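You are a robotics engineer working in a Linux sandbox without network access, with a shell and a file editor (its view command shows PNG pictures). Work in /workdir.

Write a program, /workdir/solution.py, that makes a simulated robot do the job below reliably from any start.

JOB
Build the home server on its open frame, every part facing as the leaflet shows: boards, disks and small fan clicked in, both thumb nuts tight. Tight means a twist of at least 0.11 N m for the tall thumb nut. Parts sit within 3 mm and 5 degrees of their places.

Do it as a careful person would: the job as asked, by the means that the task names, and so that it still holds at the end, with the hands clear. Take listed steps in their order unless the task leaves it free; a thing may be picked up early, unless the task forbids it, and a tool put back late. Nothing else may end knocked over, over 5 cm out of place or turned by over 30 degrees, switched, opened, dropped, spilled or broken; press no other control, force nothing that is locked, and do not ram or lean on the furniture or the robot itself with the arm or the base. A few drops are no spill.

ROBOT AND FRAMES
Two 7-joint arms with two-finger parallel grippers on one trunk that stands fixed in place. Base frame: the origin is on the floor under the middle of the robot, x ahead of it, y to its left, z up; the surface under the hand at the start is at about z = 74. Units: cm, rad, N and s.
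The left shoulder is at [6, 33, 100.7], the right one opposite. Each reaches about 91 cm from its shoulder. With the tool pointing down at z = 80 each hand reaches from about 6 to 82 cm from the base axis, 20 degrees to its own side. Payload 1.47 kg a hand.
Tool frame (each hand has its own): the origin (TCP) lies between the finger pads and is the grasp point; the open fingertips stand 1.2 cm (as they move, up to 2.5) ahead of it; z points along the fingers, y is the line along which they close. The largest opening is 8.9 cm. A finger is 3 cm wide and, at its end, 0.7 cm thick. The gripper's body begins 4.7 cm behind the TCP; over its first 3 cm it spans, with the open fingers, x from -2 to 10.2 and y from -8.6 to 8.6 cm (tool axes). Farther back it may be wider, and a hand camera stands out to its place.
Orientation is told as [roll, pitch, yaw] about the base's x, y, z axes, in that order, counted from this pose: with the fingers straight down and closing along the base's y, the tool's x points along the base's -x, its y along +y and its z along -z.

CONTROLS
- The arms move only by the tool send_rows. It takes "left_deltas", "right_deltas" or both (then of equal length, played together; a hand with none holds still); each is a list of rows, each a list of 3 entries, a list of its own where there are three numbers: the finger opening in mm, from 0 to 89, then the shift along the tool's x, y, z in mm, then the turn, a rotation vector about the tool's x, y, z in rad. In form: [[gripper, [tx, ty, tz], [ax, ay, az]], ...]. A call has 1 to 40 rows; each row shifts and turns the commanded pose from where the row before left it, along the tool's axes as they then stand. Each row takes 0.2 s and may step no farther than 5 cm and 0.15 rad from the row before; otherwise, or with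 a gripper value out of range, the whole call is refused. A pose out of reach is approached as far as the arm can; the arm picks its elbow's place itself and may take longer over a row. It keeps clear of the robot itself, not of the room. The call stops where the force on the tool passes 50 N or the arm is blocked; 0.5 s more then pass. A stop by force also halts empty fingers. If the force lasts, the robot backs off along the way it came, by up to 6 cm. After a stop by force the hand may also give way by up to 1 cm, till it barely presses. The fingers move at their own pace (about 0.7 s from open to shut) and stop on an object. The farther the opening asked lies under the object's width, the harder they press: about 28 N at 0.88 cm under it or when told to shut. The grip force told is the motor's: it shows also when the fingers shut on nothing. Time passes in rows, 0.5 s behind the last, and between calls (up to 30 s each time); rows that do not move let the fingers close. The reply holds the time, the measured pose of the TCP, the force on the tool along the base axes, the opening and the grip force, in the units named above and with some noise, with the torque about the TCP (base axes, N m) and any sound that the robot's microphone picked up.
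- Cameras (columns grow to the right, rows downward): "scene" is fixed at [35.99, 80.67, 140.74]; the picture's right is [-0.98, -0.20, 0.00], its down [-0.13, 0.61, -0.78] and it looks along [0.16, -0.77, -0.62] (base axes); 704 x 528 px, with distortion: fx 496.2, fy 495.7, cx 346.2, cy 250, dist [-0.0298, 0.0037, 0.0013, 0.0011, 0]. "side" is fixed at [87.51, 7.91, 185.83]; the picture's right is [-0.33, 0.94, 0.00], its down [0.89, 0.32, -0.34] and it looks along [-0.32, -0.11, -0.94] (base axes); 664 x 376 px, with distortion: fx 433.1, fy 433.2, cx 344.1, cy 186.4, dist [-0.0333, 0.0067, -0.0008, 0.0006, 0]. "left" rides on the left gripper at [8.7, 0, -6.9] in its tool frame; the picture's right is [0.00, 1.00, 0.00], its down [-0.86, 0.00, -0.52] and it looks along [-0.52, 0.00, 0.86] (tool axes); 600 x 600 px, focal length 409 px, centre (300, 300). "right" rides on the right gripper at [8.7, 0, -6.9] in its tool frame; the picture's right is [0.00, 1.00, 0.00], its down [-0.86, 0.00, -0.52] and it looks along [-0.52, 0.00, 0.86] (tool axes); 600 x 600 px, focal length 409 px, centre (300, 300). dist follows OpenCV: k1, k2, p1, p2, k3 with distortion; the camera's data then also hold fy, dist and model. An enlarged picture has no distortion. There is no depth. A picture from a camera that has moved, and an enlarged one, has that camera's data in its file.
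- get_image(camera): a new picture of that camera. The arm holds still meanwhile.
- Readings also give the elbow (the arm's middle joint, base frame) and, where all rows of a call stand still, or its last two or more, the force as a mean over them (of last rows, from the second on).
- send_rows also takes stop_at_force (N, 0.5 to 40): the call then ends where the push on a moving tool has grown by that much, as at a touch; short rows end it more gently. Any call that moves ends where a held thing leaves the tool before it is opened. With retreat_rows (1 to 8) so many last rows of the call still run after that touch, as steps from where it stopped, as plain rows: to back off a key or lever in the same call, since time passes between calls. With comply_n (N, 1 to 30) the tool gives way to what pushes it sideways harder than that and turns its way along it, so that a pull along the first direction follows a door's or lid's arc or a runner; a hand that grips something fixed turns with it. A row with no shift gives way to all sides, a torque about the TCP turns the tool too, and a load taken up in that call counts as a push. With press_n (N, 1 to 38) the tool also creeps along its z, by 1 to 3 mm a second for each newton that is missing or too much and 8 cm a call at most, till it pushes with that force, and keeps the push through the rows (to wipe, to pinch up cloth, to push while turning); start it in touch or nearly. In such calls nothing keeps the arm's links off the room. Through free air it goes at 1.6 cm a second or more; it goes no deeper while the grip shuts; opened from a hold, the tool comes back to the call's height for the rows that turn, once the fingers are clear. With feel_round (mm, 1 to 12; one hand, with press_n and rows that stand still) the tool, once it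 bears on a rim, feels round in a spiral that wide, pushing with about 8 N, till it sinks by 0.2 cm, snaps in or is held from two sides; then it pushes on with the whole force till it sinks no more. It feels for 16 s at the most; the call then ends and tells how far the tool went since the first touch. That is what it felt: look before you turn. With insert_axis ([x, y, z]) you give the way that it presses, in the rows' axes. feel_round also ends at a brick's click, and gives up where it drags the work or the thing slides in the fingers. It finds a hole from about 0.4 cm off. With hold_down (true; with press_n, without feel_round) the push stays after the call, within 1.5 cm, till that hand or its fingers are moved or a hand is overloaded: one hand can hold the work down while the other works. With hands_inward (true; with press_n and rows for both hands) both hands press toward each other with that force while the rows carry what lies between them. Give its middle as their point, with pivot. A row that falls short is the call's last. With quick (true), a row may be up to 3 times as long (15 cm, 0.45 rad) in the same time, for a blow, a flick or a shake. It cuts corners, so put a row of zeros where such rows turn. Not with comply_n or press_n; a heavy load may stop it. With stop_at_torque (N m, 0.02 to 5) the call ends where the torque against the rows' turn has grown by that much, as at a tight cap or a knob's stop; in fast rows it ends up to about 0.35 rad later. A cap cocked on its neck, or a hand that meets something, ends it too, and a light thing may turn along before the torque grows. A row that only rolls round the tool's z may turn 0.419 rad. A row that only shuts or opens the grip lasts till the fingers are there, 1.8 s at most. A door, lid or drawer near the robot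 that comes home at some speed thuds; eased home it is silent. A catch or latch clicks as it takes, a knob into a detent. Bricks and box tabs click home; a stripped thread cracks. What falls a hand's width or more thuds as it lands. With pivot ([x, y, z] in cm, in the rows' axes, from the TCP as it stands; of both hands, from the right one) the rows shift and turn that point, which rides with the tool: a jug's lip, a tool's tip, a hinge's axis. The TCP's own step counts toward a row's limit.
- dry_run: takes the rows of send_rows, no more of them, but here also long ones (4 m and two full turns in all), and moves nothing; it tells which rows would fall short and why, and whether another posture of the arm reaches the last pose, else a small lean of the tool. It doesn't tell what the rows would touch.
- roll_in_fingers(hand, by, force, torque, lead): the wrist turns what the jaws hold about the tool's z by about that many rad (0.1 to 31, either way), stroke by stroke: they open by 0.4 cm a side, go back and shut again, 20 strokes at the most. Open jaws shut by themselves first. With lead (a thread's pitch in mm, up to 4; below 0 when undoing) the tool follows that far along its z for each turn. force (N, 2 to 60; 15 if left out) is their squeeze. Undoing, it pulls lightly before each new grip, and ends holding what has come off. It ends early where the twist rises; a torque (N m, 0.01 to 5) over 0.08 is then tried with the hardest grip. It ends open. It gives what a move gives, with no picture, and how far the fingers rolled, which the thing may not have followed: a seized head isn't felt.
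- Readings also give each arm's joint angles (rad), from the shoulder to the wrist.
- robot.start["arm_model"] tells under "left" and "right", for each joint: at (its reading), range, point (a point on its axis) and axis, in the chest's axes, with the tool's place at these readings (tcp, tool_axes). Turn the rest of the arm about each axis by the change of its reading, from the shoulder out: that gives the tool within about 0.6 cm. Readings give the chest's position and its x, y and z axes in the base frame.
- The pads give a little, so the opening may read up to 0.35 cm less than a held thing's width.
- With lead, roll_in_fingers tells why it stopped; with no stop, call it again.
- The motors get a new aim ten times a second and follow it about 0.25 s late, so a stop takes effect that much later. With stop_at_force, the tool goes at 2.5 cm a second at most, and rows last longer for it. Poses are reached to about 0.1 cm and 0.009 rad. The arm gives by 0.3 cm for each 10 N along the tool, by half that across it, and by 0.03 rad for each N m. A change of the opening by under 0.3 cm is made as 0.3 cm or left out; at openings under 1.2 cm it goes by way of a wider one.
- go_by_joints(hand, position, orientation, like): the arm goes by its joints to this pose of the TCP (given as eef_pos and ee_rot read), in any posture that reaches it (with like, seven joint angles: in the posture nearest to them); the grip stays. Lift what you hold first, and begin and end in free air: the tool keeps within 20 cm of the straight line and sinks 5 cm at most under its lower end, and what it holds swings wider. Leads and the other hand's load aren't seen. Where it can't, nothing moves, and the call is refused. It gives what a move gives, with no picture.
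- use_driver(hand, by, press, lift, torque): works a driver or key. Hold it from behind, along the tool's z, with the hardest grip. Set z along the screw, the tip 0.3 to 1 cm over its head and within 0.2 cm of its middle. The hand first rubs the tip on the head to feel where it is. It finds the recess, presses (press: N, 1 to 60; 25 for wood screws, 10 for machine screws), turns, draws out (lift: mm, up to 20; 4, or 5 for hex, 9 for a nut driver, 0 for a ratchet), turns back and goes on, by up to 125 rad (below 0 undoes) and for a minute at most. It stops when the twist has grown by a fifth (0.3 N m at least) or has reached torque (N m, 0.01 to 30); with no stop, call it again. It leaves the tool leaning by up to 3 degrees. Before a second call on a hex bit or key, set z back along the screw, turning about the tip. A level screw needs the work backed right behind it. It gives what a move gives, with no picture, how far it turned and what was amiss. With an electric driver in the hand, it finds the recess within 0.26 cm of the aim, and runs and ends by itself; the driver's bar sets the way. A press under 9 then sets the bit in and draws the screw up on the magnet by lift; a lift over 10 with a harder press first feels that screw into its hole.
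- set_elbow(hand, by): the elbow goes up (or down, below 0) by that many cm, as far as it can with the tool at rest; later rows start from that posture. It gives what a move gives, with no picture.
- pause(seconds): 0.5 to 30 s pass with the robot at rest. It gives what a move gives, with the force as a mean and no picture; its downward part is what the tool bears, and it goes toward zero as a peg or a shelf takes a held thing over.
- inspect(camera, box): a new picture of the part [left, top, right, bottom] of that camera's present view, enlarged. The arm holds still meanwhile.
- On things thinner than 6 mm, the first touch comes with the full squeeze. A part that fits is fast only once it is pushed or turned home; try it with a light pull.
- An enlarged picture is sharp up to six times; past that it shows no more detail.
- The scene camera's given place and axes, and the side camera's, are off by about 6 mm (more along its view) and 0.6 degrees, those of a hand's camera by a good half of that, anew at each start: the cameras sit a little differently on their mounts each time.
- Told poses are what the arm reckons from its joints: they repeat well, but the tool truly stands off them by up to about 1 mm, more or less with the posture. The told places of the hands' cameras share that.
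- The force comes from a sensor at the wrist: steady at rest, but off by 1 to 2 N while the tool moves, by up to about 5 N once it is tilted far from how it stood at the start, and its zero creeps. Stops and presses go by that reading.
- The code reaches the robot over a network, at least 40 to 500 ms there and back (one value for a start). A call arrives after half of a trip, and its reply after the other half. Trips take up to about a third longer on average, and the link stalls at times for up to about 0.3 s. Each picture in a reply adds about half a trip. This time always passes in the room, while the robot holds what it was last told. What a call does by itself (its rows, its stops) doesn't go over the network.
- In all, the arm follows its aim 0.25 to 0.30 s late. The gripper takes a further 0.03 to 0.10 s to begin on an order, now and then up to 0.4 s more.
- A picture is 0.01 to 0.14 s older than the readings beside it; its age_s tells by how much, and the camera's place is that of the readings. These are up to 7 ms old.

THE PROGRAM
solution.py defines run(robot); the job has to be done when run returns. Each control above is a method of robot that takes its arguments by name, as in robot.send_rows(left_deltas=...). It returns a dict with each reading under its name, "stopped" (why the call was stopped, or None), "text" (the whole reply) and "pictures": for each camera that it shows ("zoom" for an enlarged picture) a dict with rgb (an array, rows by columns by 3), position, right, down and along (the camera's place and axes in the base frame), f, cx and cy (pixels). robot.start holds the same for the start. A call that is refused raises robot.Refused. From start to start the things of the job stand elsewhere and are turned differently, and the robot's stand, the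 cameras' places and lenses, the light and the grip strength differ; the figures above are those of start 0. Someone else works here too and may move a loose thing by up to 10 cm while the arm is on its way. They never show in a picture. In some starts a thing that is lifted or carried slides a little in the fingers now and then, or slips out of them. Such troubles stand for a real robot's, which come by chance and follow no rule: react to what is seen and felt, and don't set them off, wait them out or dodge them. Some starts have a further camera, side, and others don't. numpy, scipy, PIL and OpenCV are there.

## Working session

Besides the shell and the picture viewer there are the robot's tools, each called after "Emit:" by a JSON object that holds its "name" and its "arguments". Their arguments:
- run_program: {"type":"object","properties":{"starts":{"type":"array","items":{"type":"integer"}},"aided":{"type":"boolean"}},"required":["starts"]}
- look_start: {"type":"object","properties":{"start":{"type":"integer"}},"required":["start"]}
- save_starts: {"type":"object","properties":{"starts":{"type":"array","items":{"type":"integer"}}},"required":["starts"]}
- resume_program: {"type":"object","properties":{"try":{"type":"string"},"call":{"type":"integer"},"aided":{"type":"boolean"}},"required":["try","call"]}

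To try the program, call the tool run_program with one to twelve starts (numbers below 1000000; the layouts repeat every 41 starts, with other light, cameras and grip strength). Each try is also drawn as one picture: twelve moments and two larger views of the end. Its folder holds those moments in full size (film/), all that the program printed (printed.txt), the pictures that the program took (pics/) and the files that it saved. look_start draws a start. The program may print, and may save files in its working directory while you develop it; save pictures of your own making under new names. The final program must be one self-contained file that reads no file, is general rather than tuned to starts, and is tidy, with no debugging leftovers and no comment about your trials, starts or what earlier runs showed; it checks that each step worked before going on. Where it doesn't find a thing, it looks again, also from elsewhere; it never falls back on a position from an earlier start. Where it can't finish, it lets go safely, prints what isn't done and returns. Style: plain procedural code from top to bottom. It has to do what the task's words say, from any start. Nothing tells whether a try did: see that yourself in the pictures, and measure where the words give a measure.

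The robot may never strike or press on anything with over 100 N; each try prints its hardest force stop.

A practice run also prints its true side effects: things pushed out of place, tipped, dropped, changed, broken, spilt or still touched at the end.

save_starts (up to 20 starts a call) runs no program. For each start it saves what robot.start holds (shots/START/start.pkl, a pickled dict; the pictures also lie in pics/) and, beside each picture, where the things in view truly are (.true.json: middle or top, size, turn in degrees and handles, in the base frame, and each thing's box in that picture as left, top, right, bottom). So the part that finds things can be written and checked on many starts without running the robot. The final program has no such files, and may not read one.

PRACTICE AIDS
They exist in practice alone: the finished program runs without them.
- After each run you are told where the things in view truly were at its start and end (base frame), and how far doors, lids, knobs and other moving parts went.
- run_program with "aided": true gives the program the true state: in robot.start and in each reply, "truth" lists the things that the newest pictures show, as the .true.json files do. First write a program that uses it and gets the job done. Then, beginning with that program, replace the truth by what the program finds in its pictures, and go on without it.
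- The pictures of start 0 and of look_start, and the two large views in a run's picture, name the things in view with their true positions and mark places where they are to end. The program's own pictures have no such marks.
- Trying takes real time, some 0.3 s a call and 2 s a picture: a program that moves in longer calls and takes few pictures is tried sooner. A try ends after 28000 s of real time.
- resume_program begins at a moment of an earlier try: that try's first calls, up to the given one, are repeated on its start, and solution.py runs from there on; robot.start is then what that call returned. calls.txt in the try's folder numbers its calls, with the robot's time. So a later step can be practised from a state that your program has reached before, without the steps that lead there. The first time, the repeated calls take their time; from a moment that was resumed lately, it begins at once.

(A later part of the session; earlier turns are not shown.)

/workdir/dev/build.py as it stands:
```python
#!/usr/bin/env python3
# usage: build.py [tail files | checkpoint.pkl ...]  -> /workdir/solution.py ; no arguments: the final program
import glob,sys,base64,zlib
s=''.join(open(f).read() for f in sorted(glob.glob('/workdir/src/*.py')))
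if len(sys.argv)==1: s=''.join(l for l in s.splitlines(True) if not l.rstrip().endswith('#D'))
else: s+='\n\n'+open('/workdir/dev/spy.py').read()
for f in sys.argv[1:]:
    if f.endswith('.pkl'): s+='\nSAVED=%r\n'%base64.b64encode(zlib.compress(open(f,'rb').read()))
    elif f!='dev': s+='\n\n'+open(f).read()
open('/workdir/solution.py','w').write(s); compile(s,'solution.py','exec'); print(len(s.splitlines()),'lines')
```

Emit:
{"name": "run_program", "arguments": {"starts": [3,4,5,7,8,10,13,16,20,18,12,23]}}

```text
start 3: the program ran to its end; ended at 1273 s after 576 calls; force stops 0; side effects: none; picture: runs/017_start3/film.png
truly, at the start (base frame, cm): open computer frame middle [51.4, 9.5, 75.7], turned -95.0 degrees; processor middle [38.7, 38.5, 75.3], turned -75.0 degrees; copper cooler middle [30.2, 42.1, 75.8], turned 161.0 degrees; large case fan middle [53.7, -26.5, 78.0], turned -94.0 degrees; large case fan middle [67.6, -22.2, 78.0], turned -114.0 degrees; power supply middle [71.2, 3.8, 78.1], turned 28.0 degrees; motherboard middle [55.7, 52.1, 76.9], turned -18.0 degrees; small orange fan middle [39.1, 45.9, 74.7], turned 88.0 degrees; tall thumb nut middle [35.2, 14.4, 74.8], turned -34.0 degrees; tall thumb nut middle [50.8, 34.6, 74.8], turned 91.0 degrees; red memory stick middle [38.0, -12.5, 76.3], turned -85.0 degrees; blue disk middle [39.0, -25.0, 78.1], turned -85.0 degrees; red memory stick middle [38.3, -16.6, 76.3], turned -85.0 degrees; blue disk middle [39.4, -29.1, 78.1], turned -85.0 degrees; network card middle [51.4, -39.2, 74.7], turned -175.0 degrees; pink foam pad middle [55.2, 44.3, 74.7], turned -93.0 degrees
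truly, at the end (base frame, cm): open computer frame middle [51.4, 9.6, 75.7], turned -95.0 degrees; processor middle [51.9, 15.3, 76.5], turned -95.0 degrees; copper cooler middle [51.9, 15.3, 78.6], turned 85.0 degrees; large case fan middle [60.7, 8.9, 78.8], turned -95.0 degrees; large case fan middle [61.5, 18.8, 78.8], turned -95.0 degrees; power supply middle [47.8, -4.0, 78.9], turned -94.0 degrees; motherboard middle [49.6, 14.7, 77.3], turned -95.0 degrees; small orange fan middle [51.9, 15.3, 80.7], turned 85.0 degrees; tall thumb nut middle [47.6, 15.7, 79.6], turned -103.0 degrees; tall thumb nut middle [56.2, 15.0, 79.6], turned -106.0 degrees; red memory stick middle [50.4, 9.9, 77.6], turned -95.0 degrees; blue disk middle [48.5, 3.8, 78.3], turned 85.0 degrees; red memory stick middle [50.2, 7.5, 77.6], turned -95.0 degrees; blue disk middle [48.2, 1.0, 78.3], turned 85.0 degrees; network card middle [43.2, 16.8, 79.2], turned -95.0 degrees; black foam pad middle [38.7, 38.5, 74.5], turned -75.0 degrees
Mishap: the fingers did not shut properly on the nut.
left: []

start 4: the program ran to its end; ended at 1533 s after 562 calls; force stops 0; side effects: none; picture: runs/017_start4/film.png
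truly, at the start (base frame, cm): open computer frame middle [69.4, 14.0, 75.7], turned -97.0 degrees; processor middle [47.3, 36.2, 75.3], turned -91.0 degrees; copper cooler middle [49.8, 48.6, 75.8], turned -97.0 degrees; large case fan middle [63.1, -20.1, 78.0], turned -119.0 degrees; large case fan middle [78.6, -21.6, 78.0], turned -70.0 degrees; power supply middle [87.7, -16.7, 78.1], turned 13.0 degrees; motherboard middle [71.6, 55.2, 76.5], turned 24.0 degrees; small orange fan middle [55.3, 63.9, 74.7], turned 128.0 degrees; tall thumb nut middle [43.5, 17.1, 74.8], turned -37.0 degrees; tall thumb nut middle [52.0, 55.6, 74.8], turned -138.0 degrees; red memory stick middle [50.5, -8.9, 76.3], turned -91.0 degrees; blue disk middle [50.2, -21.5, 78.1], turned -91.0 degrees; red memory stick middle [50.4, -13.1, 76.3], turned -91.0 degrees; blue disk middle [50.1, -25.7, 78.1], turned -91.0 degrees; network card middle [48.8, 5.7, 74.7], turned 96.0 degrees; slotted parts holder middle [50.3, -17.3, 75.2], turned -91.0 degrees
truly, at the end (base frame, cm): open computer frame middle [69.4, 14.0, 75.7], turned -97.0 degrees; processor middle [70.2, 19.7, 76.5], turned -97.0 degrees; copper cooler middle [70.2, 19.7, 78.6], turned 83.0 degrees; large case fan middle [63.1, -20.1, 78.0], turned -119.0 degrees; large case fan middle [78.6, -21.6, 78.0], turned -70.0 degrees; power supply middle [87.7, -16.7, 78.1], turned 13.0 degrees; motherboard middle [67.9, 19.2, 77.3], turned -97.0 degrees; small orange fan middle [70.2, 19.7, 80.7], turned -7.0 degrees; tall thumb nut middle [65.9, 20.3, 79.6], turned -111.0 degrees; tall thumb nut middle [74.4, 19.2, 79.6], turned 46.0 degrees; red memory stick middle [68.5, 14.4, 77.6], turned -97.0 degrees; blue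 disk middle [50.2, -21.6, 78.1], turned -91.0 degrees; red memory stick middle [68.2, 12.0, 77.6], turned -97.0 degrees; blue disk middle [68.6, 3.1, 76.5], turned 50.0 degrees; network card middle [61.5, 21.6, 79.2], turned -97.0 degrees
Mishap: the disk slipped out of the fingers.
Mishap: there is no way to take hold of the disk.
Mishap: there is no way to take hold of the disk.
Mishap: there is no way to take hold of the disk.
Mishap: there is no way to take hold of the disk.
Mishap: there is no way to take hold of the disk.
Mishap: there is no clear way for the right arm.
Mishap: there is no way to take hold of the disk.
Stopped the disk could not be fitted
left: ['disk', 'disk', 'power supply', 'large fan', 'large fan']

start 5: the program ran to its end; ended at 1241 s after 507 calls; force stops 0; side effects: none; picture: runs/017_start5/film.png
truly, at the start (base frame, cm): open computer frame middle [50.8, 4.0, 75.7], turned -90.0 degrees; processor middle [32.6, 17.9, 75.3], turned -113.0 degrees; copper cooler middle [36.4, 36.4, 75.8], turned -94.0 degrees; large case fan middle [50.0, -26.0, 78.0], turned -72.0 degrees; large case fan middle [67.2, -25.5, 78.0], turned -117.0 degrees; power supply middle [72.0, -7.9, 78.1], turned 163.0 degrees; motherboard middle [55.8, 42.7, 77.1], turned 133.0 degrees; small orange fan middle [39.3, 51.4, 74.7], turned 7.0 degrees; tall thumb nut middle [36.6, 1.9, 74.8], turned 179.0 degrees; tall thumb nut middle [33.5, 9.3, 74.8], turned -175.0 degrees; red memory stick middle [35.7, -17.1, 76.3], turned -88.0 degrees; blue disk middle [36.2, -29.6, 78.1], turned -88.0 degrees; red memory stick middle [35.8, -21.3, 76.3], turned -88.0 degrees; blue disk middle [36.4, -33.8, 78.1], turned -88.0 degrees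; network card middle [56.2, -40.0, 74.7], turned 70.0 degrees; slotted parts holder middle [36.0, -25.4, 75.2], turned -88.0 degrees
truly, at the end (base frame, cm): open computer frame middle [50.8, 4.0, 75.7], turned -90.0 degrees; processor middle [50.8, 9.7, 76.5], turned -90.0 degrees; copper cooler middle [50.8, 9.7, 78.6], turned -90.0 degrees; large case fan middle [60.1, 3.9, 78.8], turned 90.0 degrees; large case fan middle [60.1, 14.0, 78.8], turned -90.0 degrees; power supply middle [48.2, -9.8, 78.9], turned -90.0 degrees; motherboard middle [48.6, 9.0, 77.3], turned -90.0 degrees; small orange fan middle [50.8, 9.7, 80.7], turned 0.0 degrees; tall thumb nut middle [46.5, 9.8, 79.6], turned -102.0 degrees; tall thumb nut middle [55.1, 9.8, 79.6], turned -99.0 degrees; red memory stick middle [49.8, 1.9, 77.6], turned 90.0 degrees; blue disk middle [48.3, -4.8, 78.3], turned -90.0 degrees; red memory stick middle [49.8, 4.3, 77.6], turned 90.0 degrees; blue disk middle [48.3, -2.0, 78.3], turned -90.0 degrees; network card middle [42.0, 10.6, 79.2], turned -90.0 degrees; slotted parts holder middle [36.0, -25.4, 75.2], turned -88.0 degrees
left: []

start 7: the program ran to its end; ended at 1215 s after 536 calls; force stops 0; side effects: none; picture: runs/017_start7/film.png
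truly, at the start (base frame, cm): open computer frame middle [51.5, 5.0, 75.7], turned -90.0 degrees; processor middle [30.5, 27.3, 75.3], turned -74.0 degrees; copper cooler middle [40.1, 34.9, 75.8], turned -89.0 degrees; large case fan middle [53.9, -29.7, 78.0], turned -75.0 degrees; large case fan middle [70.1, -19.4, 78.0], turned -56.0 degrees; power supply middle [70.1, -5.7, 78.1], turned -152.0 degrees; motherboard middle [57.9, 33.2, 77.1], turned 97.0 degrees; small orange fan middle [41.7, 45.4, 74.7], turned 92.0 degrees; tall thumb nut middle [38.8, 53.3, 74.8], turned 135.0 degrees; tall thumb nut middle [35.2, 15.6, 74.8], turned 13.0 degrees; red memory stick middle [38.5, -19.1, 76.3], turned -95.0 degrees; blue disk middle [37.4, -31.7, 78.1], turned -95.0 degrees; red memory stick middle [38.2, -23.3, 76.3], turned -95.0 degrees; blue disk middle [37.1, -35.8, 78.1], turned -95.0 degrees; network card middle [54.8, -18.6, 74.7], turned 58.0 degrees; slotted parts holder middle [37.8, -27.5, 75.2], turned -95.0 degrees
truly, at the end (base frame, cm): open computer frame middle [51.5, 5.0, 75.7], turned -90.0 degrees; processor middle [51.5, 10.8, 76.5], turned -90.0 degrees; copper cooler middle [51.4, 10.8, 78.6], turned -89.0 degrees; large case fan middle [60.8, 5.1, 78.8], turned 90.0 degrees; large case fan middle [60.8, 15.1, 78.8], turned 90.0 degrees; power supply middle [49.0, -8.8, 78.9], turned -90.0 degrees; motherboard middle [49.3, 10.0, 77.3], turned -90.0 degrees; small orange fan middle [51.4, 10.8, 80.7], turned 90.0 degrees; tall thumb nut middle [55.8, 10.8, 79.6], turned -103.0 degrees; tall thumb nut middle [47.2, 10.8, 79.6], turned -100.0 degrees; red memory stick middle [50.5, 2.9, 77.6], turned 90.0 degrees; blue disk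 middle [49.0, -1.0, 78.3], turned -90.0 degrees; red memory stick middle [50.5, 5.3, 77.6], turned 90.0 degrees; blue disk middle [49.0, -3.8, 78.3], turned -90.0 degrees; network card middle [42.7, 11.6, 79.2], turned -90.0 degrees; black foam pad middle [30.5, 27.2, 74.5], turned -74.0 degrees
left: []

start 8: the program ran to its end; ended at 1353 s after 578 calls; force stops 0; side effects: none; picture: runs/017_start8/film.png
truly, at the start (base frame, cm): open computer frame middle [60.1, 17.5, 75.7], turned 96.0 degrees; processor middle [37.9, 36.6, 75.3], turned -72.0 degrees; copper cooler middle [36.2, 46.3, 75.8], turned -125.0 degrees; large case fan middle [61.9, -8.8, 78.0], turned -105.0 degrees; large case fan middle [73.2, -13.1, 78.0], turned -69.0 degrees; power supply middle [42.3, 12.5, 78.1], turned 178.0 degrees; motherboard middle [59.1, 51.6, 77.1], turned 120.0 degrees; small orange fan middle [40.4, 28.9, 74.7], turned -42.0 degrees; tall thumb nut middle [37.4, -4.5, 74.8], turned 26.0 degrees; tall thumb nut middle [40.0, 58.2, 74.8], turned -58.0 degrees; red memory stick middle [45.0, -12.0, 76.3], turned -101.0 degrees; blue disk middle [42.6, -24.4, 78.1], turned -101.0 degrees; red memory stick middle [44.2, -16.2, 76.3], turned -101.0 degrees; blue disk middle [41.8, -28.5, 78.1], turned -101.0 degrees; network card middle [51.0, -25.3, 75.2], turned -114.0 degrees; pink foam pad middle [54.9, 44.9, 74.7], turned -114.0 degrees
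truly, at the end (base frame, cm): open computer frame middle [60.1, 17.5, 75.7], turned 96.0 degrees; processor middle [60.7, 11.7, 76.5], turned 96.0 degrees; copper cooler middle [60.8, 11.7, 78.6], turned -84.0 degrees; large case fan middle [50.9, 16.5, 78.8], turned -84.0 degrees; large case fan middle [51.9, 6.6, 78.8], turned -84.0 degrees; power supply middle [61.0, 31.5, 78.9], turned 96.0 degrees; motherboard middle [62.8, 12.8, 77.3], turned 96.0 degrees; small orange fan middle [60.8, 11.7, 80.7], turned -174.0 degrees; tall thumb nut middle [65.0, 12.2, 79.6], turned 87.0 degrees; tall thumb nut middle [56.4, 11.3, 79.6], turned -154.0 degrees; red memory stick middle [61.1, 17.3, 77.6], turned 96.0 degrees; blue disk middle [61.6, 26.5, 78.3], turned -84.0 degrees; red memory stick middle [60.8, 19.7, 77.6], turned 96.0 degrees; blue disk middle [61.9, 23.7, 78.3], turned 96.0 degrees; network card middle [69.5, 11.9, 79.2], turned 96.0 degrees; black foam pad middle [37.9, 36.6, 74.5], turned -72.0 degrees
left: []

start 10: the program ran to its end; ended at 1966 s after 935 calls; force stops 0; side effects: none; picture: runs/017_start10/film.png
truly, at the start (base frame, cm): open computer frame middle [69.6, 7.2, 75.7], turned -85.0 degrees; processor middle [47.5, 22.3, 75.3], turned -98.0 degrees; copper cooler middle [50.4, 35.6, 75.8], turned -80.0 degrees; large case fan middle [69.3, -33.6, 78.0], turned -116.0 degrees; large case fan middle [88.8, -15.6, 78.0], turned -89.0 degrees; power supply middle [91.8, -31.3, 78.1], turned -172.0 degrees; motherboard middle [73.1, 48.3, 75.7], turned 87.0 degrees; small orange fan middle [46.3, 46.6, 74.7], turned -106.0 degrees; tall thumb nut middle [45.6, 5.6, 74.8], turned -91.0 degrees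; tall thumb nut middle [50.3, -9.2, 74.8], turned -29.0 degrees; red memory stick middle [52.5, -16.4, 76.3], turned -96.0 degrees; blue disk middle [51.2, -28.9, 78.1], turned -96.0 degrees; red memory stick middle [52.1, -20.6, 76.3], turned -96.0 degrees; blue disk middle [50.8, -33.1, 78.1], turned -96.0 degrees; network card middle [76.2, -14.2, 74.7], turned 179.0 degrees; pink foam pad middle [65.8, 33.7, 74.7], turned -101.0 degrees
truly, at the end (base frame, cm): 
Mishap: the disk slipped out of the fingers.
Mishap: the disk slipped out of the fingers.
Mishap: the disk did not click.
Mishap: the disk did not click.
Mishap: the disk did not click.
Mishap: the disk did not click.
Mishap: the disk did not click.
Mishap: the disk did not click.
Stopped the disk could not be fitted
left: ['disk', 'power supply', 'large fan', 'large fan']

start 13: the program ran to its end; ended at 1342 s after 572 calls; force stops 0; side effects: none; picture: runs/017_start13/film.png
truly, at the start (base frame, cm): open computer frame middle [70.2, 1.8, 75.7], turned -86.0 degrees; processor middle [49.1, 17.4, 75.3], turned -58.0 degrees; copper cooler middle [53.4, 30.0, 75.8], turned -104.0 degrees; large case fan middle [68.5, -32.6, 78.0], turned -62.0 degrees; large case fan middle [76.8, -38.6, 78.0], turned -75.0 degrees; power supply middle [74.2, -23.2, 78.1], turned 79.0 degrees; motherboard middle [74.2, 30.3, 77.1], turned 85.0 degrees; small orange fan middle [51.6, 45.6, 74.7], turned 59.0 degrees; tall thumb nut middle [53.1, 36.5, 74.8], turned -98.0 degrees; tall thumb nut middle [45.9, -3.5, 74.8], turned -174.0 degrees; red memory stick middle [52.4, -24.7, 76.3], turned -86.0 degrees; blue disk middle [53.3, -37.2, 78.1], turned -86.0 degrees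; red memory stick middle [52.7, -28.9, 76.3], turned -86.0 degrees; blue disk middle [53.6, -41.4, 78.1], turned -86.0 degrees; network card middle [48.6, -33.1, 77.9], turned 13.0 degrees; slotted parts holder middle [53.0, -33.0, 75.2], turned -86.0 degrees
truly, at the end (base frame, cm): open computer frame middle [67.9, 2.2, 75.7], turned -87.0 degrees; processor middle [67.6, 7.9, 76.5], turned -87.0 degrees; copper cooler middle [67.6, 8.0, 78.6], turned 94.0 degrees; large case fan middle [77.2, 2.7, 78.8], turned -87.0 degrees; large case fan middle [76.7, 12.6, 78.8], turned -87.0 degrees; power supply middle [66.0, -11.7, 78.9], turned -87.0 degrees; motherboard middle [65.4, 7.0, 77.3], turned -87.0 degrees; small orange fan middle [67.6, 8.0, 80.7], turned -177.0 degrees; tall thumb nut middle [71.9, 8.2, 79.6], turned -129.0 degrees; tall thumb nut middle [63.3, 7.7, 79.6], turned -98.0 degrees; red memory stick middle [66.9, 0.0, 77.6], turned -87.0 degrees; blue disk middle [65.8, -6.8, 78.3], turned -87.0 degrees; red memory stick middle [66.8, 2.4, 77.6], turned 93.0 degrees; blue disk middle [65.7, -4.0, 78.3], turned -87.0 degrees; network card middle [58.7, 8.3, 79.2], turned -87.0 degrees
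left: []

start 16: the program ran to its end; ended at 1538 s after 686 calls; force stops 0; side effects: none; picture: runs/017_start16/film.png
truly, at the start (base frame, cm): open computer frame middle [67.0, -1.1, 75.7], turned -100.0 degrees; processor middle [46.8, 16.8, 75.3], turned -98.0 degrees; copper cooler middle [47.5, 31.2, 75.8], turned -76.0 degrees; large case fan middle [64.6, -34.8, 78.0], turned -90.0 degrees; large case fan middle [71.7, -34.9, 78.0], turned -105.0 degrees; power supply middle [72.7, -24.4, 78.1], turned -97.0 degrees; motherboard middle [67.1, 32.6, 77.1], turned 55.0 degrees; small orange fan middle [57.0, 51.4, 74.7], turned -176.0 degrees; tall thumb nut middle [48.0, 9.4, 74.8], turned 90.0 degrees; tall thumb nut middle [50.4, -6.5, 74.8], turned -106.0 degrees; red memory stick middle [52.9, -23.1, 76.3], turned -89.0 degrees; blue disk middle [53.1, -35.7, 78.1], turned -89.0 degrees; red memory stick middle [53.0, -27.3, 76.3], turned -89.0 degrees; blue disk middle [53.2, -39.9, 78.1], turned -89.0 degrees; network card middle [84.7, -40.0, 74.7], turned 121.0 degrees; slotted parts holder middle [53.0, -31.5, 75.2], turned -89.0 degrees
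truly, at the end (base frame, cm): open computer frame middle [64.1, -0.7, 75.7], turned -105.0 degrees; processor middle [65.6, 4.8, 76.5], turned -105.0 degrees; copper cooler middle [65.5, 4.9, 78.6], turned -105.0 degrees; large case fan middle [75.7, 6.6, 78.8], turned -105.0 degrees; large case fan middle [73.2, -3.1, 78.8], turned -105.0 degrees; power supply middle [58.2, -13.4, 78.9], turned -105.0 degrees; motherboard middle [63.3, 4.7, 77.3], turned -105.0 degrees; small orange fan middle [65.5, 4.9, 80.7], turned 76.0 degrees; tall thumb nut middle [61.4, 6.0, 79.6], turned -113.0 degrees; tall thumb nut middle [69.8, 3.8, 79.6], turned 100.0 degrees; red memory stick middle [63.2, -0.2, 77.6], turned 75.0 degrees; blue disk middle [59.5, -8.6, 78.3], turned 75.0 degrees; red memory stick middle [62.6, -2.5, 77.6], turned 75.0 degrees; blue disk middle [60.2, -5.9, 78.3], turned -104.0 degrees; network card middle [57.3, 7.9, 79.2], turned -105.0 degrees
Mishap: the nut cannot be brought to its place.
left: []

start 20: the program ran to its end; ended at 1137 s after 515 calls; force stops 0; side effects: none; picture: runs/017_start20/film.png
truly, at the start (base frame, cm): open computer frame middle [61.0, -0.6, 75.7], turned 94.0 degrees; processor middle [48.2, 20.9, 75.3], turned -75.0 degrees; copper cooler middle [39.2, 2.2, 75.8], turned -151.0 degrees; large case fan middle [59.1, -37.5, 78.0], turned -102.0 degrees; large case fan middle [71.9, -25.4, 78.0], turned -106.0 degrees; power supply middle [65.3, -46.9, 78.1], turned -80.0 degrees; motherboard middle [57.8, 46.0, 76.4], turned -110.0 degrees; small orange fan middle [49.2, 29.7, 74.7], turned -177.0 degrees; tall thumb nut middle [41.6, 13.4, 74.8], turned 166.0 degrees; tall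 thumb nut middle [40.1, -10.6, 74.8], turned 34.0 degrees; red memory stick middle [42.4, -25.3, 76.3], turned -97.0 degrees; blue disk middle [41.0, -37.8, 78.1], turned -97.0 degrees; red memory stick middle [41.9, -29.5, 76.3], turned -97.0 degrees; blue disk middle [40.5, -42.0, 78.1], turned -97.0 degrees; network card middle [41.4, -33.7, 77.9], turned -7.0 degrees; slotted parts holder middle [41.4, -33.6, 75.2], turned -97.0 degrees
truly, at the end (base frame, cm): open computer frame middle [61.0, -0.6, 75.7], turned 94.0 degrees; processor middle [61.3, -6.4, 76.5], turned 94.0 degrees; copper cooler middle [61.4, -6.4, 78.6], turned -87.0 degrees; large case fan middle [52.3, -11.2, 78.8], turned -86.0 degrees; large case fan middle [51.7, -1.2, 78.8], turned -86.0 degrees; power supply middle [62.5, 13.3, 78.9], turned 94.0 degrees; motherboard middle [63.5, -5.5, 77.3], turned 94.0 degrees; small orange fan middle [61.4, -6.4, 80.7], turned 4.0 degrees; tall thumb nut middle [65.6, -6.1, 79.6], turned 84.0 degrees; tall thumb nut middle [57.0, -6.7, 79.6], turned 83.0 degrees; red memory stick middle [61.8, 1.5, 77.6], turned -86.0 degrees; blue disk middle [62.9, 8.3, 78.3], turned 94.0 degrees; red memory stick middle [62.0, -0.9, 77.6], turned 94.0 degrees; blue disk middle [63.1, 5.5, 78.3], turned 94.0 degrees; network card middle [70.1, -6.6, 79.2], turned 94.0 degrees; slotted parts holder middle [41.4, -33.6, 75.2], turned -97.0 degrees
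left: []

start 18: the program ran to its end; ended at 1352 s after 604 calls; force stops 0; side effects: none; picture: runs/017_start18/film.png
truly, at the start (base frame, cm): open computer frame middle [62.1, 3.4, 75.7], turned -95.0 degrees; processor middle [58.3, 27.2, 75.3], turned -108.0 degrees; copper cooler middle [48.8, 39.0, 75.8], turned -89.0 degrees; large case fan middle [68.8, -23.5, 78.0], turned -55.0 degrees; large case fan middle [83.4, -29.2, 78.0], turned -62.0 degrees; power supply middle [91.5, -13.5, 78.1], turned -79.0 degrees; motherboard middle [72.8, 42.8, 77.5], turned -98.0 degrees; small orange fan middle [53.7, 51.0, 74.7], turned -62.0 degrees; tall thumb nut middle [79.3, 13.0, 74.8], turned 120.0 degrees; tall thumb nut middle [52.5, 26.4, 74.8], turned -177.0 degrees; red memory stick middle [53.5, -18.2, 76.3], turned -90.0 degrees; blue disk middle [53.5, -30.7, 78.1], turned -90.0 degrees; red memory stick middle [53.5, -22.4, 76.3], turned -90.0 degrees; blue disk middle [53.5, -34.9, 78.1], turned -90.0 degrees; network card middle [72.6, -36.5, 74.7], turned 16.0 degrees; slotted parts holder middle [53.5, -26.5, 75.2], turned -90.0 degrees
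truly, at the end (base frame, cm): open computer frame middle [62.1, 3.4, 75.7], turned -95.0 degrees; processor middle [62.6, 9.2, 76.5], turned -95.0 degrees; copper cooler middle [62.6, 9.1, 78.6], turned -95.0 degrees; large case fan middle [71.3, 2.6, 78.8], turned 85.0 degrees; large case fan middle [72.2, 12.6, 78.8], turned 85.0 degrees; power supply middle [58.4, -10.2, 78.9], turned -95.0 degrees; motherboard middle [60.3, 8.6, 77.3], turned -95.0 degrees; small orange fan middle [62.6, 9.1, 80.7], turned 175.0 degrees; tall thumb nut middle [58.3, 9.5, 79.6], turned -105.0 degrees; tall thumb nut middle [66.8, 8.8, 79.6], turned -100.0 degrees; red memory stick middle [61.1, 3.8, 77.6], turned -95.0 degrees; blue disk middle [58.8, -5.2, 78.3], turned 85.0 degrees; red memory stick middle [60.9, 1.4, 77.6], turned -95.0 degrees; blue disk middle [59.1, -2.4, 78.3], turned 85.0 degrees; network card middle [53.9, 10.7, 79.2], turned -95.0 degrees
left: []

start 12: the program ran to its end; ended at 1157 s after 504 calls; force stops 0; side effects: none; picture: runs/017_start12/film.png
truly, at the start (base frame, cm): open computer frame middle [48.2, 4.8, 75.7], turned -2.0 degrees; processor middle [42.1, 33.3, 75.3], turned -67.0 degrees; copper cooler middle [37.9, 47.2, 75.8], turned 37.0 degrees; large case fan middle [61.0, -22.4, 78.0], turned -89.0 degrees; large case fan middle [69.7, -25.4, 78.0], turned -91.0 degrees; power supply middle [77.5, -6.7, 78.1], turned 6.0 degrees; motherboard middle [63.9, 43.3, 77.1], turned -8.0 degrees; small orange fan middle [59.2, 61.7, 74.7], turned -40.0 degrees; tall thumb nut middle [41.3, 23.2, 74.8], turned -34.0 degrees; tall thumb nut middle [35.8, 32.9, 74.8], turned -174.0 degrees; red memory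 stick middle [46.9, -11.8, 76.3], turned -91.0 degrees; blue disk middle [46.6, -24.4, 78.1], turned -91.0 degrees; red memory stick middle [46.8, -16.0, 76.3], turned -91.0 degrees; blue disk middle [46.5, -28.6, 78.1], turned -91.0 degrees; network card middle [46.4, -39.8, 74.7], turned 55.0 degrees; slotted parts holder middle [46.7, -20.2, 75.2], turned -91.0 degrees
truly, at the end (base frame, cm): open computer frame middle [48.2, 4.8, 75.7], turned -2.0 degrees; processor middle [42.4, 5.0, 76.5], turned -2.0 degrees; copper cooler middle [42.5, 5.0, 78.6], turned -2.0 degrees; large case fan middle [48.6, 14.1, 78.8], turned 178.0 degrees; large case fan middle [38.6, 14.4, 78.8], turned 178.0 degrees; power supply middle [61.9, 1.7, 78.9], turned -3.0 degrees; motherboard middle [43.1, 2.8, 77.3], turned -2.0 degrees; small orange fan middle [42.5, 5.0, 80.7], turned -92.0 degrees; tall thumb nut middle [42.3, 0.7, 79.6], turned -11.0 degrees; tall thumb nut middle [42.6, 9.3, 79.6], turned -15.0 degrees; red memory stick middle [47.9, 3.8, 77.6], turned 178.0 degrees; blue disk middle [56.9, 2.0, 78.3], turned 178.0 degrees; red memory stick middle [50.3, 3.7, 77.6], turned -2.0 degrees; blue disk middle [54.1, 2.1, 78.3], turned 178.0 degrees; network card middle [41.3, -3.8, 79.2], turned -2.0 degrees; black foam pad middle [42.1, 33.3, 74.5], turned -67.0 degrees
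left: []

start 23: the program ran to its end; ended at 1286 s after 555 calls; force stops 0; side effects: none; picture: runs/017_start23/film.png
truly, at the start (base frame, cm): open computer frame middle [62.2, 5.8, 75.7], turned -90.0 degrees; processor middle [45.8, 26.1, 75.3], turned -70.0 degrees; copper cooler middle [46.7, 40.6, 75.8], turned 79.0 degrees; large case fan middle [75.9, -18.5, 78.0], turned -116.0 degrees; large case fan middle [67.8, -23.7, 78.0], turned -101.0 degrees; power supply middle [83.1, -5.6, 78.1], turned 133.0 degrees; motherboard middle [68.3, 37.9, 77.1], turned -80.0 degrees; small orange fan middle [44.7, 54.8, 74.7], turned -41.0 degrees; tall thumb nut middle [47.0, 2.7, 74.8], turned 139.0 degrees; tall thumb nut middle [42.9, -2.9, 74.8], turned 106.0 degrees; red memory stick middle [51.2, -22.4, 76.3], turned -93.0 degrees; blue disk middle [50.5, -35.0, 78.1], turned -93.0 degrees; red memory stick middle [51.0, -26.6, 76.3], turned -93.0 degrees; blue disk middle [50.2, -39.2, 78.1], turned -93.0 degrees; network card middle [73.2, -34.9, 74.7], turned 98.0 degrees; slotted parts holder middle [50.7, -30.8, 75.2], turned -93.0 degrees
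truly, at the end (base frame, cm): open computer frame middle [62.2, 5.8, 75.7], turned -90.0 degrees; processor middle [62.2, 11.6, 76.5], turned -91.0 degrees; copper cooler middle [62.2, 11.6, 78.6], turned 89.0 degrees; large case fan middle [71.5, 5.7, 78.8], turned -91.0 degrees; large case fan middle [71.5, 15.7, 78.8], turned -91.0 degrees; power supply middle [59.6, -8.0, 78.9], turned -91.0 degrees; motherboard middle [60.0, 10.8, 77.3], turned -91.0 degrees; small orange fan middle [62.2, 11.6, 80.7], turned 180.0 degrees; tall thumb nut middle [57.9, 11.6, 79.6], turned -101.0 degrees; tall thumb nut middle [66.5, 11.5, 79.6], turned -100.0 degrees; red memory stick middle [61.2, 6.1, 77.6], turned -90.0 degrees; blue disk middle [59.6, -0.2, 78.3], turned -90.0 degrees; red memory stick middle [61.1, 3.7, 77.6], turned -91.0 degrees; blue disk middle [59.6, -3.0, 78.3], turned 90.0 degrees; network card middle [53.4, 12.4, 79.2], turned -91.0 degrees
left: []
```

```bash
cd /workdir; python3 dev/build.py >/dev/null; cp solution.py /tmp/solution_017.py; cp -r src /tmp/src_017; grep -n "CHECKPOINT" runs/017_start4/log.txt | tail -2; awk '/plan disk/{f=1} f' runs/017_start4/log.txt | cut -c1-220 | head -70
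```

```text
205:318 929 CHECKPOINT
239:377 1042 CHECKPOINT
377 1042 plan disk 0.3 ('right', array([-0.  , -0.26, -0.97]), array([0.  , 0.12, 7.6 ]), 0.7, array([66.29,  8.35, 74.8 ]), array([-0.,  0.,  1.]))
381 1050 see disk 1.0 88 1 [ 50.1  -25.77  78.1 ] yaw -91.2 tilt 0.1 moved (0.03 -0.07 0.00 | -0.1 0.0 -0.1)
386 1062 grip disk 0.7 0.69
387 1062 in hand disk 42 (0.03 0.03 -0.00 | -0.1 0.0 0.1) 0.69
387 1062    two 1.0 1.0 42 (0.09 0.01 -0.02 | -0.1 0.9 -0.0)
390 1070 TROUBLE disk the disk slipped out of the fingers
428 1148 found frame 0.63 1 [69.42 13.96 75.7 ] yaw -97.3 tilt 0.0 False
428 1148 found holder 0.83 1 [ 50.28 -17.41  75.2 ] yaw -91.1 tilt 0.0 False
428 1148 found disk 0.57 1 [ 50.19 -21.59  78.1 ] yaw 88.9 tilt 0.0 False
428 1148 found power supply 0.82 1 [ 87.69 -16.74  78.08] yaw 13.4 tilt 0.0 False
428 1148 found large fan 0.82 1 [ 78.68 -21.66  78.  ] yaw 109.9 tilt 0.0 False
428 1148 found large fan 0.81 1 [ 63.14 -20.19  78.  ] yaw 61.0 tilt 0.0 False
428 1148 found disk 0.66 18 [68.67  3.02 76.53] yaw -130.8 tilt 65.2 True
428 1148 plan disk inf
428 1148 TROUBLE disk there is no way to take hold of the disk
464 1252 found frame 0.64 1 [69.42 13.96 75.7 ] yaw -97.4 tilt 0.0 False
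464 1252 found holder 0.84 1 [ 50.28 -17.41  75.2 ] yaw -91.1 tilt 0.0 False
464 1252 found disk 0.58 1 [ 50.18 -21.59  78.1 ] yaw 88.9 tilt 0.0 False
464 1252 found power supply 0.82 1 [ 87.69 -16.71  78.08] yaw 13.4 tilt 0.0 False
464 1252 found large fan 0.82 1 [ 78.67 -21.68  78.  ] yaw 109.8 tilt 0.0 False
464 1252 found large fan 0.79 1 [ 63.14 -20.18  78.  ] yaw 60.9 tilt 0.0 False
464 1252 found disk 0.66 19 [68.66  3.02 76.52] yaw -130.9 tilt 65.3 True
464 1252 plan disk inf
464 1252 TROUBLE disk there is no way to take hold of the disk
495 1335 found frame 0.65 1 [69.42 13.96 75.7 ] yaw -97.4 tilt 0.0 False
495 1335 found holder 0.85 1 [ 50.26 -17.42  75.2 ] yaw -91.1 tilt 0.0 False
495 1335 found disk 0.55 1 [ 50.21 -21.6   78.1 ] yaw 88.6 tilt 0.0 False
495 1335 found power supply 0.82 1 [ 87.7  -16.76  78.08] yaw 13.4 tilt 0.0 False
495 1335 found large fan 0.84 1 [ 78.66 -21.66  78.  ] yaw 110.1 tilt 0.0 False
495 1335 found large fan 0.81 1 [ 63.13 -20.2   78.  ] yaw 61.3 tilt 0.0 False
495 1335 found disk 0.63 19 [68.66  3.02 76.53] yaw -130.6 tilt 65.3 True
495 1335 plan disk inf
495 1335 TROUBLE disk there is no way to take hold of the disk
524 1412 found frame 0.63 1 [69.43 13.97 75.7 ] yaw -97.4 tilt 0.0 False
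524 1412 found holder 0.85 1 [ 50.27 -17.42  75.2 ] yaw -91.1 tilt 0.0 False
524 1412 found disk 0.51 1 [ 50.19 -21.6   78.1 ] yaw 89.0 tilt 0.0 False
524 1412 found power supply 0.8 1 [ 87.7  -16.75  78.08] yaw 13.4 tilt 0.0 False
524 1412 found large fan 0.83 1 [ 78.68 -21.67  78.  ] yaw 110.0 tilt 0.0 False
524 1412 found large fan 0.86 1 [ 63.12 -20.19  78.  ] yaw 61.1 tilt 0.0 False
524 1412 found disk 0.64 19 [68.67  3.02 76.51] yaw -130.7 tilt 65.1 True
524 1412 plan disk inf
524 1412 TROUBLE disk there is no way to take hold of the disk
544 1469 found frame 0.63 1 [69.42 13.95 75.7 ] yaw -97.4 tilt 0.0 False
544 1469 found holder 0.87 1 [ 50.25 -17.44  75.2 ] yaw -91.2 tilt 0.0 False
544 1469 found disk 0.45 1 [ 50.19 -21.66  78.1 ] yaw 89.0 tilt 0.0 False
544 1469 found power supply 0.84 1 [ 87.64 -16.77  78.08] yaw 13.3 tilt 0.0 False
544 1469 found large fan 0.84 1 [ 78.66 -21.73  78.  ] yaw 109.9 tilt 0.0 False
544 1469 found large fan 0.81 1 [ 63.12 -20.27  78.  ] yaw 61.5 tilt 0.0 False
544 1469 found disk 0.67 19 [68.66  3.01 76.52] yaw -130.7 tilt 65.2 True
544 1469 plan disk inf
544 1469 TROUBLE disk there is no way to take hold of the disk
547 1493 TROUBLE disk there is no clear way for the right arm
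561 1519 found frame 0.62 1 [69.42 13.99 75.7 ] yaw -97.3 tilt 0.0 False
561 1519 found holder 0.9 1 [ 50.25 -17.42  75.2 ] yaw -91.1 tilt 0.0 False
561 1519 MISSED disk 0.0 1 [ 50.19 -21.66  78.1 ] yaw 89.0 tilt 0.0 False
561 1519 found power supply 0.75 1 [ 87.69 -16.71  78.08] yaw 14.0 tilt 0.0 False
561 1519 found large fan 0.88 1 [ 78.69 -21.72  78.  ] yaw 110.0 tilt 0.0 False
561 1519 found large fan 0.8 1 [ 63.12 -20.21  78.  ] yaw 61.5 tilt 0.0 False
561 1519 MISSED disk 0.21 7 [70.13  7.03 78.1 ] yaw 48.1 tilt 0.0 False
561 1519 found disk 0.68 19 [68.67  3.02 76.52] yaw -131.1 tilt 65.3 True
561 1519 plan disk inf
561 1519 TROUBLE disk there is no way to take hold of the disk
561 1519 STOPPED the disk could not be fitted
```

```bash
cd /workdir; awk '/plan disk/{f=1} f' runs/017_start10/log.txt | grep -v "^[0-9]* [0-9]* found \(frame\|holder\|power\|large\)" | cut -c1-200 | head -150
```

```text
433 1028 plan disk 0.2 ('right', array([-0.  ,  0.26, -0.97]), array([ 0.  , -0.12,  7.6 ]), 0.7, array([67.04,  1.15, 74.81]), array([ 0., -0.,  1.]))
435 1031 see disk 0.97 78 1 [ 50.99 -33.17  78.1 ] yaw 84.1 tilt 0.1 moved (0.30 -0.01 0.00 | -0.1 -0.0 -0.2)
439 1038 grip disk 0.7 0.69
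440 1038 in hand disk 42 (-0.03 0.01 0.00 | -0.1 -0.0 0.1) 0.69
440 1038    two 1.0 1.0 40 (0.02 0.00 0.01 | -0.0 0.7 -0.0)
445 1047 server 0.92 871 (-0.10 -0.01 0.00 | -0.0 -0.0 -0.3)
446 1047 side 0.87 643 (0.17 -0.06 -0.09 | 0.0 -0.0 0.0)
446 1047 in hand disk 52 (-0.16 -0.01 0.00 | 0.0 -0.1 -0.0) 0.69
446 1047    two 1.0 1.0 127 (0.03 -0.01 -0.06 | 0.0 -0.1 0.1)
448 1050 server 0.8 803 (-0.00 0.05 -0.00 | 0.0 0.0 0.0)
449 1050 side 0.87 688 (0.16 -0.10 -0.07 | 0.0 -0.0 -0.0)
449 1050 in hand disk 52 (-0.02 -0.00 0.00 | 0.0 -0.0 -0.0) 0.69
449 1050    two 0.98 1.0 126 (0.04 -0.01 0.05 | 0.0 0.2 0.0)
450 1058 touch (0.02 0.09 0.16 | 0.1 -0.1 -0.4) [ 0.1  0.7 -0.1] 0
451 1059 pushed (-0.01 0.10 0.14 | 0.4 0.0 -0.3) [-2.8 -1.   9.1] 0
459 1070 tip (0.08 0.02 0.10 | 0.0 -0.3 0.2) [0.3 0.5 0.3] [ 0.25  0.02 -0.97]
460 1072 pressed [-0.09  0.   -0.04] [0.3 0.2 4.9] 0
461 1074 pressed [-0.14 -0.01 -0.04] [0.4 0.7 8.6] 0
462 1075 pressed [-0.11 -0.05 -0.12] [ 0.1  0.4 12.6] 1
464 1078 CHECKPOINT
464 1078 plan disk 0.7 ('right', array([ 0.,  0., -1.]), array([ 0.  , -1.2 ,  7.27]), 0.7, array([67.17, -1.61, 74.81]), array([ 0., -0.,  1.]))
466 1083 see disk 1.0 36 1 [ 51.09 -28.96  78.1 ] yaw -95.8 tilt 0.0 moved (0.00 0.00 0.00 | -0.0 -0.0 -0.3)
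470 1090 grip disk 0.7 0.69
471 1090 in hand disk 32 (0.09 0.01 -0.00 | -0.0 0.0 0.1) 0.69
471 1090    two 1.0 1.0 40 (0.11 0.00 -0.07 | -0.0 0.7 -0.0)
474 1096 TROUBLE disk the disk slipped out of the fingers
510 1153 found disk 0.62 18 [ 68.9  -24.75  74.35] yaw -81.2 tilt 90.0 False
510 1153 plan disk 4.9 ('right', array([-1.,  0.,  0.]), array([ 1.7, -2.4,  3.5]), 7.0, array([ 51.02, -12.39,  88.7 ]), array([0.7 , 0.27, 0.66])) ('left', array([-0.  , -0.26, -0.97]), array([0.  ,
513 1187 see disk 0.97 96 1 [ 68.86 -24.67  74.36] yaw 99.9 tilt 90.0 moved (-0.04 0.07 0.01 | -0.2 -0.0 -0.2)
518 1195 grip disk 7.0 7.0
519 1195 in hand disk 76 (-0.05 0.01 -0.05 | 0.0 0.2 0.1) 7.0
519 1195    two 0.97 0.96 76 (0.02 -0.01 -0.05 | 0.0 0.4 -0.1)
520 1197 TROUBLE disk the disk slipped out of the fingers
560 1266 found disk 0.57 18 [ 68.81 -24.81  74.35] yaw -35.1 tilt 90.0 False
560 1266 plan disk 4.9 ('right', array([-1.,  0.,  0.]), array([1.7, 2.4, 3.5]), 7.0, array([ 49.28, -12.39,  88.52]), array([ 0.7 , -0.07,  0.71])) ('left', array([ 0.  ,  0.26, -0.97]), array([ 0.  
563 1292 see disk 0.98 100 1 [ 68.78 -24.78  74.36] yaw 88.2 tilt 90.0 moved (-0.03 0.03 0.01 | -0.5 0.0 -0.2)
566 1299 grip disk 7.0 7.0
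567 1299 in hand disk 72 (-0.07 -0.02 -0.02 | -0.0 -0.0 0.2) 7.0
567 1299    two 0.97 0.97 72 (0.03 0.00 -0.04 | -0.0 0.2 0.0)
571 1306 in hand disk 72 (0.02 0.03 -0.01 | -0.1 0.0 -0.2) 7.0
571 1306    two 0.88 0.92 72 (0.05 0.01 -0.06 | -0.1 0.3 -0.1)
575 1314 see disk 1.0 32 1 [ 50.03 -10.06  91.02] yaw -97.5 tilt 45.2 moved (0.12 0.04 0.02 | -0.1 -0.3 -0.5)
577 1316 see disk 1.0 32 1 [ 50.03 -10.1   91.  ] yaw -97.5 tilt 45.1 moved (-0.00 -0.04 -0.02 | 0.0 -0.1 0.1)
581 1322 grip disk 0.7 0.73
588 1334 server 0.81 658 (-0.01 0.03 0.00 | -0.0 -0.0 -0.0)
589 1334 side 0.87 767 (-0.08 -0.19 -0.03 | -0.0 -0.0 0.0)
589 1334 in hand disk 24 (-0.03 -0.02 0.00 | 0.0 -0.0 -0.1) 0.69
589 1334    two 1.0 0.98 58 (-0.02 0.02 0.02 | -0.2 -0.1 0.1)
591 1337 server 0.81 529 (-0.03 0.05 0.00 | 0.0 0.0 0.0)
592 1337 side 0.86 681 (-0.07 -0.26 -0.02 | -0.0 0.0 -0.0)
592 1337 in hand disk 24 (0.00 -0.01 -0.00 | 0.0 0.0 -0.0) 0.69
592 1337    two 0.94 1.0 66 (-0.04 -0.00 0.01 | -0.1 -0.5 0.1)
592 1337    two 0.94 1.0 66 (-0.04 -0.01 0.02 | -0.0 -0.4 0.2)
592 1337    two 0.94 1.0 66 (-0.05 -0.01 0.03 | -0.0 -0.5 0.2)
593 1344 touch (0.05 -0.01 0.01 | -0.0 -0.1 0.1) [ 0.2 -0.2  0.1] 0
594 1345 pushed (0.07 0.02 -0.01 | 0.3 -0.3 0.1) [-1.   0.4  9.3] 0
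601 1356 tip (0.10 -0.06 -0.04 | -0.1 0.1 -0.0) [0.4 0.  0.7] [ 0.25  0.02 -0.97]
602 1358 pressed [-0.1   0.1   0.01] [ 1.3 -0.3  5. ] 0
603 1359 pressed [-0.11  0.03  0.  ] [0.2 0.1 9. ] 0
604 1361 pressed [-0.11 -0.04  0.  ] [-1.6  0.6 14.2] 0
605 1362 pressed [-0.13  0.05  0.01] [-0.1  0.  17.9] 0
606 1364 pressed [-0.14  0.05  0.  ] [-1.   0.8 23.1] 0
607 1365 pressed [-0.14  0.02  0.01] [-1.9  0.6 27.2] 0
608 1367 pressed [-0.18  0.    0.  ] [-2.3  0.8 31.3] 0
609 1368 pressed [-0.19  0.04 -0.01] [-3.1  1.  35.3] 0
611 1372 TROUBLE disk the disk did not click
643 1421 found disk 0.48 19 [67.31 -1.63 78.31] yaw -85.4 tilt 0.3 False
643 1421 plan disk 1.3 ('right', array([ 0.,  0., -1.]), array([ 0.  , -1.2 ,  8.02]), 0.7, array([67.25, -1.63, 74.81]), array([ 0., -0.,  1.]))
645 1445 see disk 1.0 50 1 [67.22 -1.62 78.31] yaw -85.3 tilt 0.3 moved (-0.09 0.01 0.00 | -0.0 0.0 0.1)
650 1454 grip disk 0.7 0.73
651 1454 in hand disk 35 (-0.11 -0.01 0.00 | 0.0 -0.0 -0.0) 0.73
651 1454    two 0.91 0.97 35 (-0.21 0.00 0.15 | -0.0 -0.8 0.0)
654 1458 server 0.79 681 (0.01 0.06 -0.00 | 0.0 0.0 0.1)
655 1458 side 0.89 514 (0.11 -0.14 -0.05 | 0.0 -0.0 -0.0)
655 1458 in hand disk 36 (0.02 0.01 -0.00 | -0.0 0.1 0.1) 0.69
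655 1458    two 0.98 0.98 89 (0.18 -0.00 -0.01 | 0.1 0.4 -0.1)
657 1461 server 0.74 520 (-0.00 0.02 -0.00 | -0.0 -0.0 -0.0)
658 1461 side 0.91 592 (0.11 -0.16 -0.06 | 0.0 -0.0 -0.0)
658 1461 in hand disk 38 (-0.09 -0.00 0.00 | -0.0 -0.0 0.0) 0.69
658 1461    two 0.99 1.0 82 (0.24 -0.01 0.00 | 0.1 0.2 -0.1)
661 1466 touch (-0.04 0.06 2.14 | 0.6 -0.1 0.2) [ 0.7 -0.2 -0.3] 0
662 1472 felt (-0.03 0.27 1.61 | 3.8 -0.1 0.7) [0.3 0.  0.3] 0
663 1473 pushed (-0.08 0.53 1.52 | 4.9 -0.2 0.5) [-2.1 -1.5  8.5] 0
664 1474 pushed (-0.05 0.48 1.45 | 5.0 -0.1 0.6) [-1.1 -0.8  8.5] 0
666 1477 server 0.79 600 (0.01 -0.02 -0.00 | -0.0 -0.0 -0.0)
667 1477 side 0.89 544 (0.11 -0.15 -0.06 | 0.0 -0.0 -0.0)
667 1477 in hand disk 40 (-0.02 0.00 -0.00 | -0.0 -0.0 0.1) 0.69
667 1477    two 0.44 0.98 107 (0.61 -0.01 -0.18 | 0.1 3.6 -0.1)
667 1477    two 0.44 0.98 105 (0.62 -0.01 -0.17 | 0.1 3.6 -0.1)
667 1477    two 0.44 0.62 104 (0.78 0.01 1.82 | -0.0 3.8 -0.2)
667 1477   SLID (0.60 -0.01 -0.18 | 0.1 3.6 -0.0)
669 1480 server 0.7 498 (-0.02 0.02 0.00 | 0.0 0.0 0.1)
670 1480 side 0.89 590 (0.09 -0.11 -0.01 | 0.0 -0.0 -0.0)
670 1480 in hand disk 56 (-0.23 -0.00 0.01 | -0.0 -0.2 0.0) 0.69
670 1480    two 0.97 0.98 99 (0.18 -0.01 0.08 | 0.1 -0.1 0.0)
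673 1486 touch (0.06 -0.19 1.09 | -0.3 0.1 0.1) [ 0.7  0.  -1. ] 0
674 1488 pushed (-0.01 -0.14 0.06 | -0.2 0.1 -0.0) [-6.9 -2.5  7.6] 0
675 1489 pushed (-0.02 -0.11 0.03 | 0.4 0.3 -0.1) [-2.1 -0.5  8.2] 0
683 1502 tip (0.11 0.00 -0.06 | 0.0 0.0 0.1) [1.2 0.8 0.7] [ 0.25  0.02 -0.97]
684 1503 pressed [-0.04 -0.04 -0.02] [0.9 0.5 5.2] 0
685 1505 pressed [-0.05 -0.05 -0.02] [1.3 0.8 9.2] 0
686 1506 pressed [-0.06 -0.06 -0.03] [ 1.3  0.8 14.4] 0
687 1508 pressed [-0.08 -0.07 -0.03] [ 1.4  0.5 18.5] 0
688 1509 pressed [-0.09 -0.06 -0.03] [ 0.5 -0.2 23.8] 0
689 1510 pressed [-0.11 -0.08 -0.01] [ 0.8 -0.2 27.7] 0
690 1512 pressed [-0.12 -0.09 -0.01] [ 0.4 -0.9 33. ] 0
691 1513 pressed [-0.13 -0.05  0.  ] [ 0.2 -1.  36.1] 0
693 1518 TROUBLE disk the disk did not click
723 1573 found disk 0.48 19 [67.29 -1.58 78.31] yaw -85.4 tilt 0.3 False
723 1573 plan disk 1.4 ('right', array([ 0.,  0., -1.]), array([ 0.  , -1.2 ,  8.02]), 0.7, array([67.25, -1.64, 74.81]), array([ 0., -0.,  1.]))
725 1592 see disk 0.98 50 1 [67.24 -1.58 78.31] yaw -85.3 tilt 0.3 moved (-0.05 0.00 -0.00 | -0.0 0.0 0.1)
730 1601 grip disk 0.7 0.69
731 1601 in hand disk 38 (-0.15 -0.00 0.00 | -0.0 -0.1 0.0) 0.69
731 1601    two 0.92 0.9 30 (-0.40 0.00 0.02 | -0.0 -2.6 0.0)
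734 1605 server 0.8 664 (0.04 0.06 -0.00 | -0.0 -0.0 -0.0)
735 1605 side 0.89 520 (0.07 -0.15 -0.08 | 0.0 -0.0 -0.0)
735 1605 in hand disk 40 (-0.03 0.00 0.00 | -0.0 -0.0 0.1) 0.69
735 1605    two 0.98 0.98 93 (0.29 -0.01 -0.06 | 0.1 0.4 -0.1)
737 1608 server 0.75 519 (-0.05 0.01 0.00 | 0.0 0.0 0.1)
738 1608 side 0.91 587 (0.11 -0.15 -0.06 | 0.0 -0.0 -0.0)
738 1608 in hand disk 42 (-0.09 -0.00 0.00 | -0.0 -0.1 0.0) 0.69
738 1608    two 0.52 1.0 83 (0.30 -0.01 -0.02 | 0.1 0.4 -0.0)
738 1608    two 0.52 1.0 83 (0.30 -0.01 -0.01 | 0.1 0.4 -0.0)
738 1608    two 0.52 0.87 85 (0.37 0.01 0.85 | -0.0 1.1 -0.0)
738 1608   SLID (0.22 -0.01 -0.02 | 0.1 0.3 -0.0)
741 1616 touch (0.00 -0.01 0.02 | 0.2 0.1 0.3) [0.5 0.3 0.7] 0
742 1618 pushed (-0.03 0.08 0.02 | 0.4 0.1 0.1) [-3.4 -1.9  9.1] 0
750 1630 tip (-0.01 0.08 -0.06 | -0.1 0.4 0.0) [0.3 0.8 0.9] [ 0.25  0.02 -0.97]
751 1631 pressed [ 0.   -0.04  0.  ] [0.8 1.  5.2] 0
752 1633 pressed [-0.02 -0.04  0.  ] [1.  1.  8.9] 0
753 1634 pressed [-0.03 -0.05  0.  ] [ 1.4  1.  14. ] 0
754 1636 pressed [-0.04 -0.05  0.  ] [ 1.7  0.7 18. ] 0
755 1637 pressed [-0.05 -0.06  0.  ] [ 0.9  0.2 23.2] 0
756 1639 pressed [-0.09 -0.07  0.  ] [ 1.2  0.3 27. ] 0
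757 1640 pressed [-0.09 -0.07  0.  ] [-0.6 -1.4 32.8] 0
758 1642 pressed [-0.11 -0.08  0.  ] [ 0.4 -0.9 35.4] 0
760 1646 TROUBLE disk the disk did not click
785 1689 found disk 0.5 19 [67.31 -1.6  78.31] yaw -85.4 tilt 0.3 False
785 1689 plan disk 1.4 ('right', array([ 0.,  0., -1.]), array([ 0.  , -1.2 ,  8.02]), 0.7, array([67.26, -1.65, 74.81]), array([ 0., -0.,  1.]))
787 1707 see disk 0.94 50 1 [67.27 -1.58 78.31] yaw -85.3 tilt 0.3 moved (-0.04 0.02 -0.00 | -0.0 0.0 0.1)
792 1715 grip disk 0.7 0.69
793 1715 in hand disk 34 (-0.16 0.00 0.00 | 0.0 -0.1 -0.0) 0.69
793 1715    two 0.97 0.96 28 (-0.34 -0.00 -0.01 | 0.0 -2.1 0.0)
796 1720 server 0.77 675 (-0.02 0.11 0.00 | 0.0 0.0 0.1)
797 1720 side 0.9 508 (0.14 -0.13 -0.06 | 0.0 -0.0 -0.0)
797 1720 in hand disk 36 (-0.02 0.00 0.00 | 0.0 -0.0 0.0) 0.69
797 1720    two 0.98 0.98 90 (0.30 -0.02 0.00 | 0.2 0.9 -0.1)
799 1722 server 0.77 511 (-0.01 -0.03 0.00 | -0.0 -0.0 -0.1)
800 1722 side 0.91 584 (0.17 -0.13 -0.08 | 0.0 -0.0 -0.0)
800 1722 in hand disk 38 (-0.08 -0.01 0.00 | 0.0 -0.0 0.0) 0.69
```

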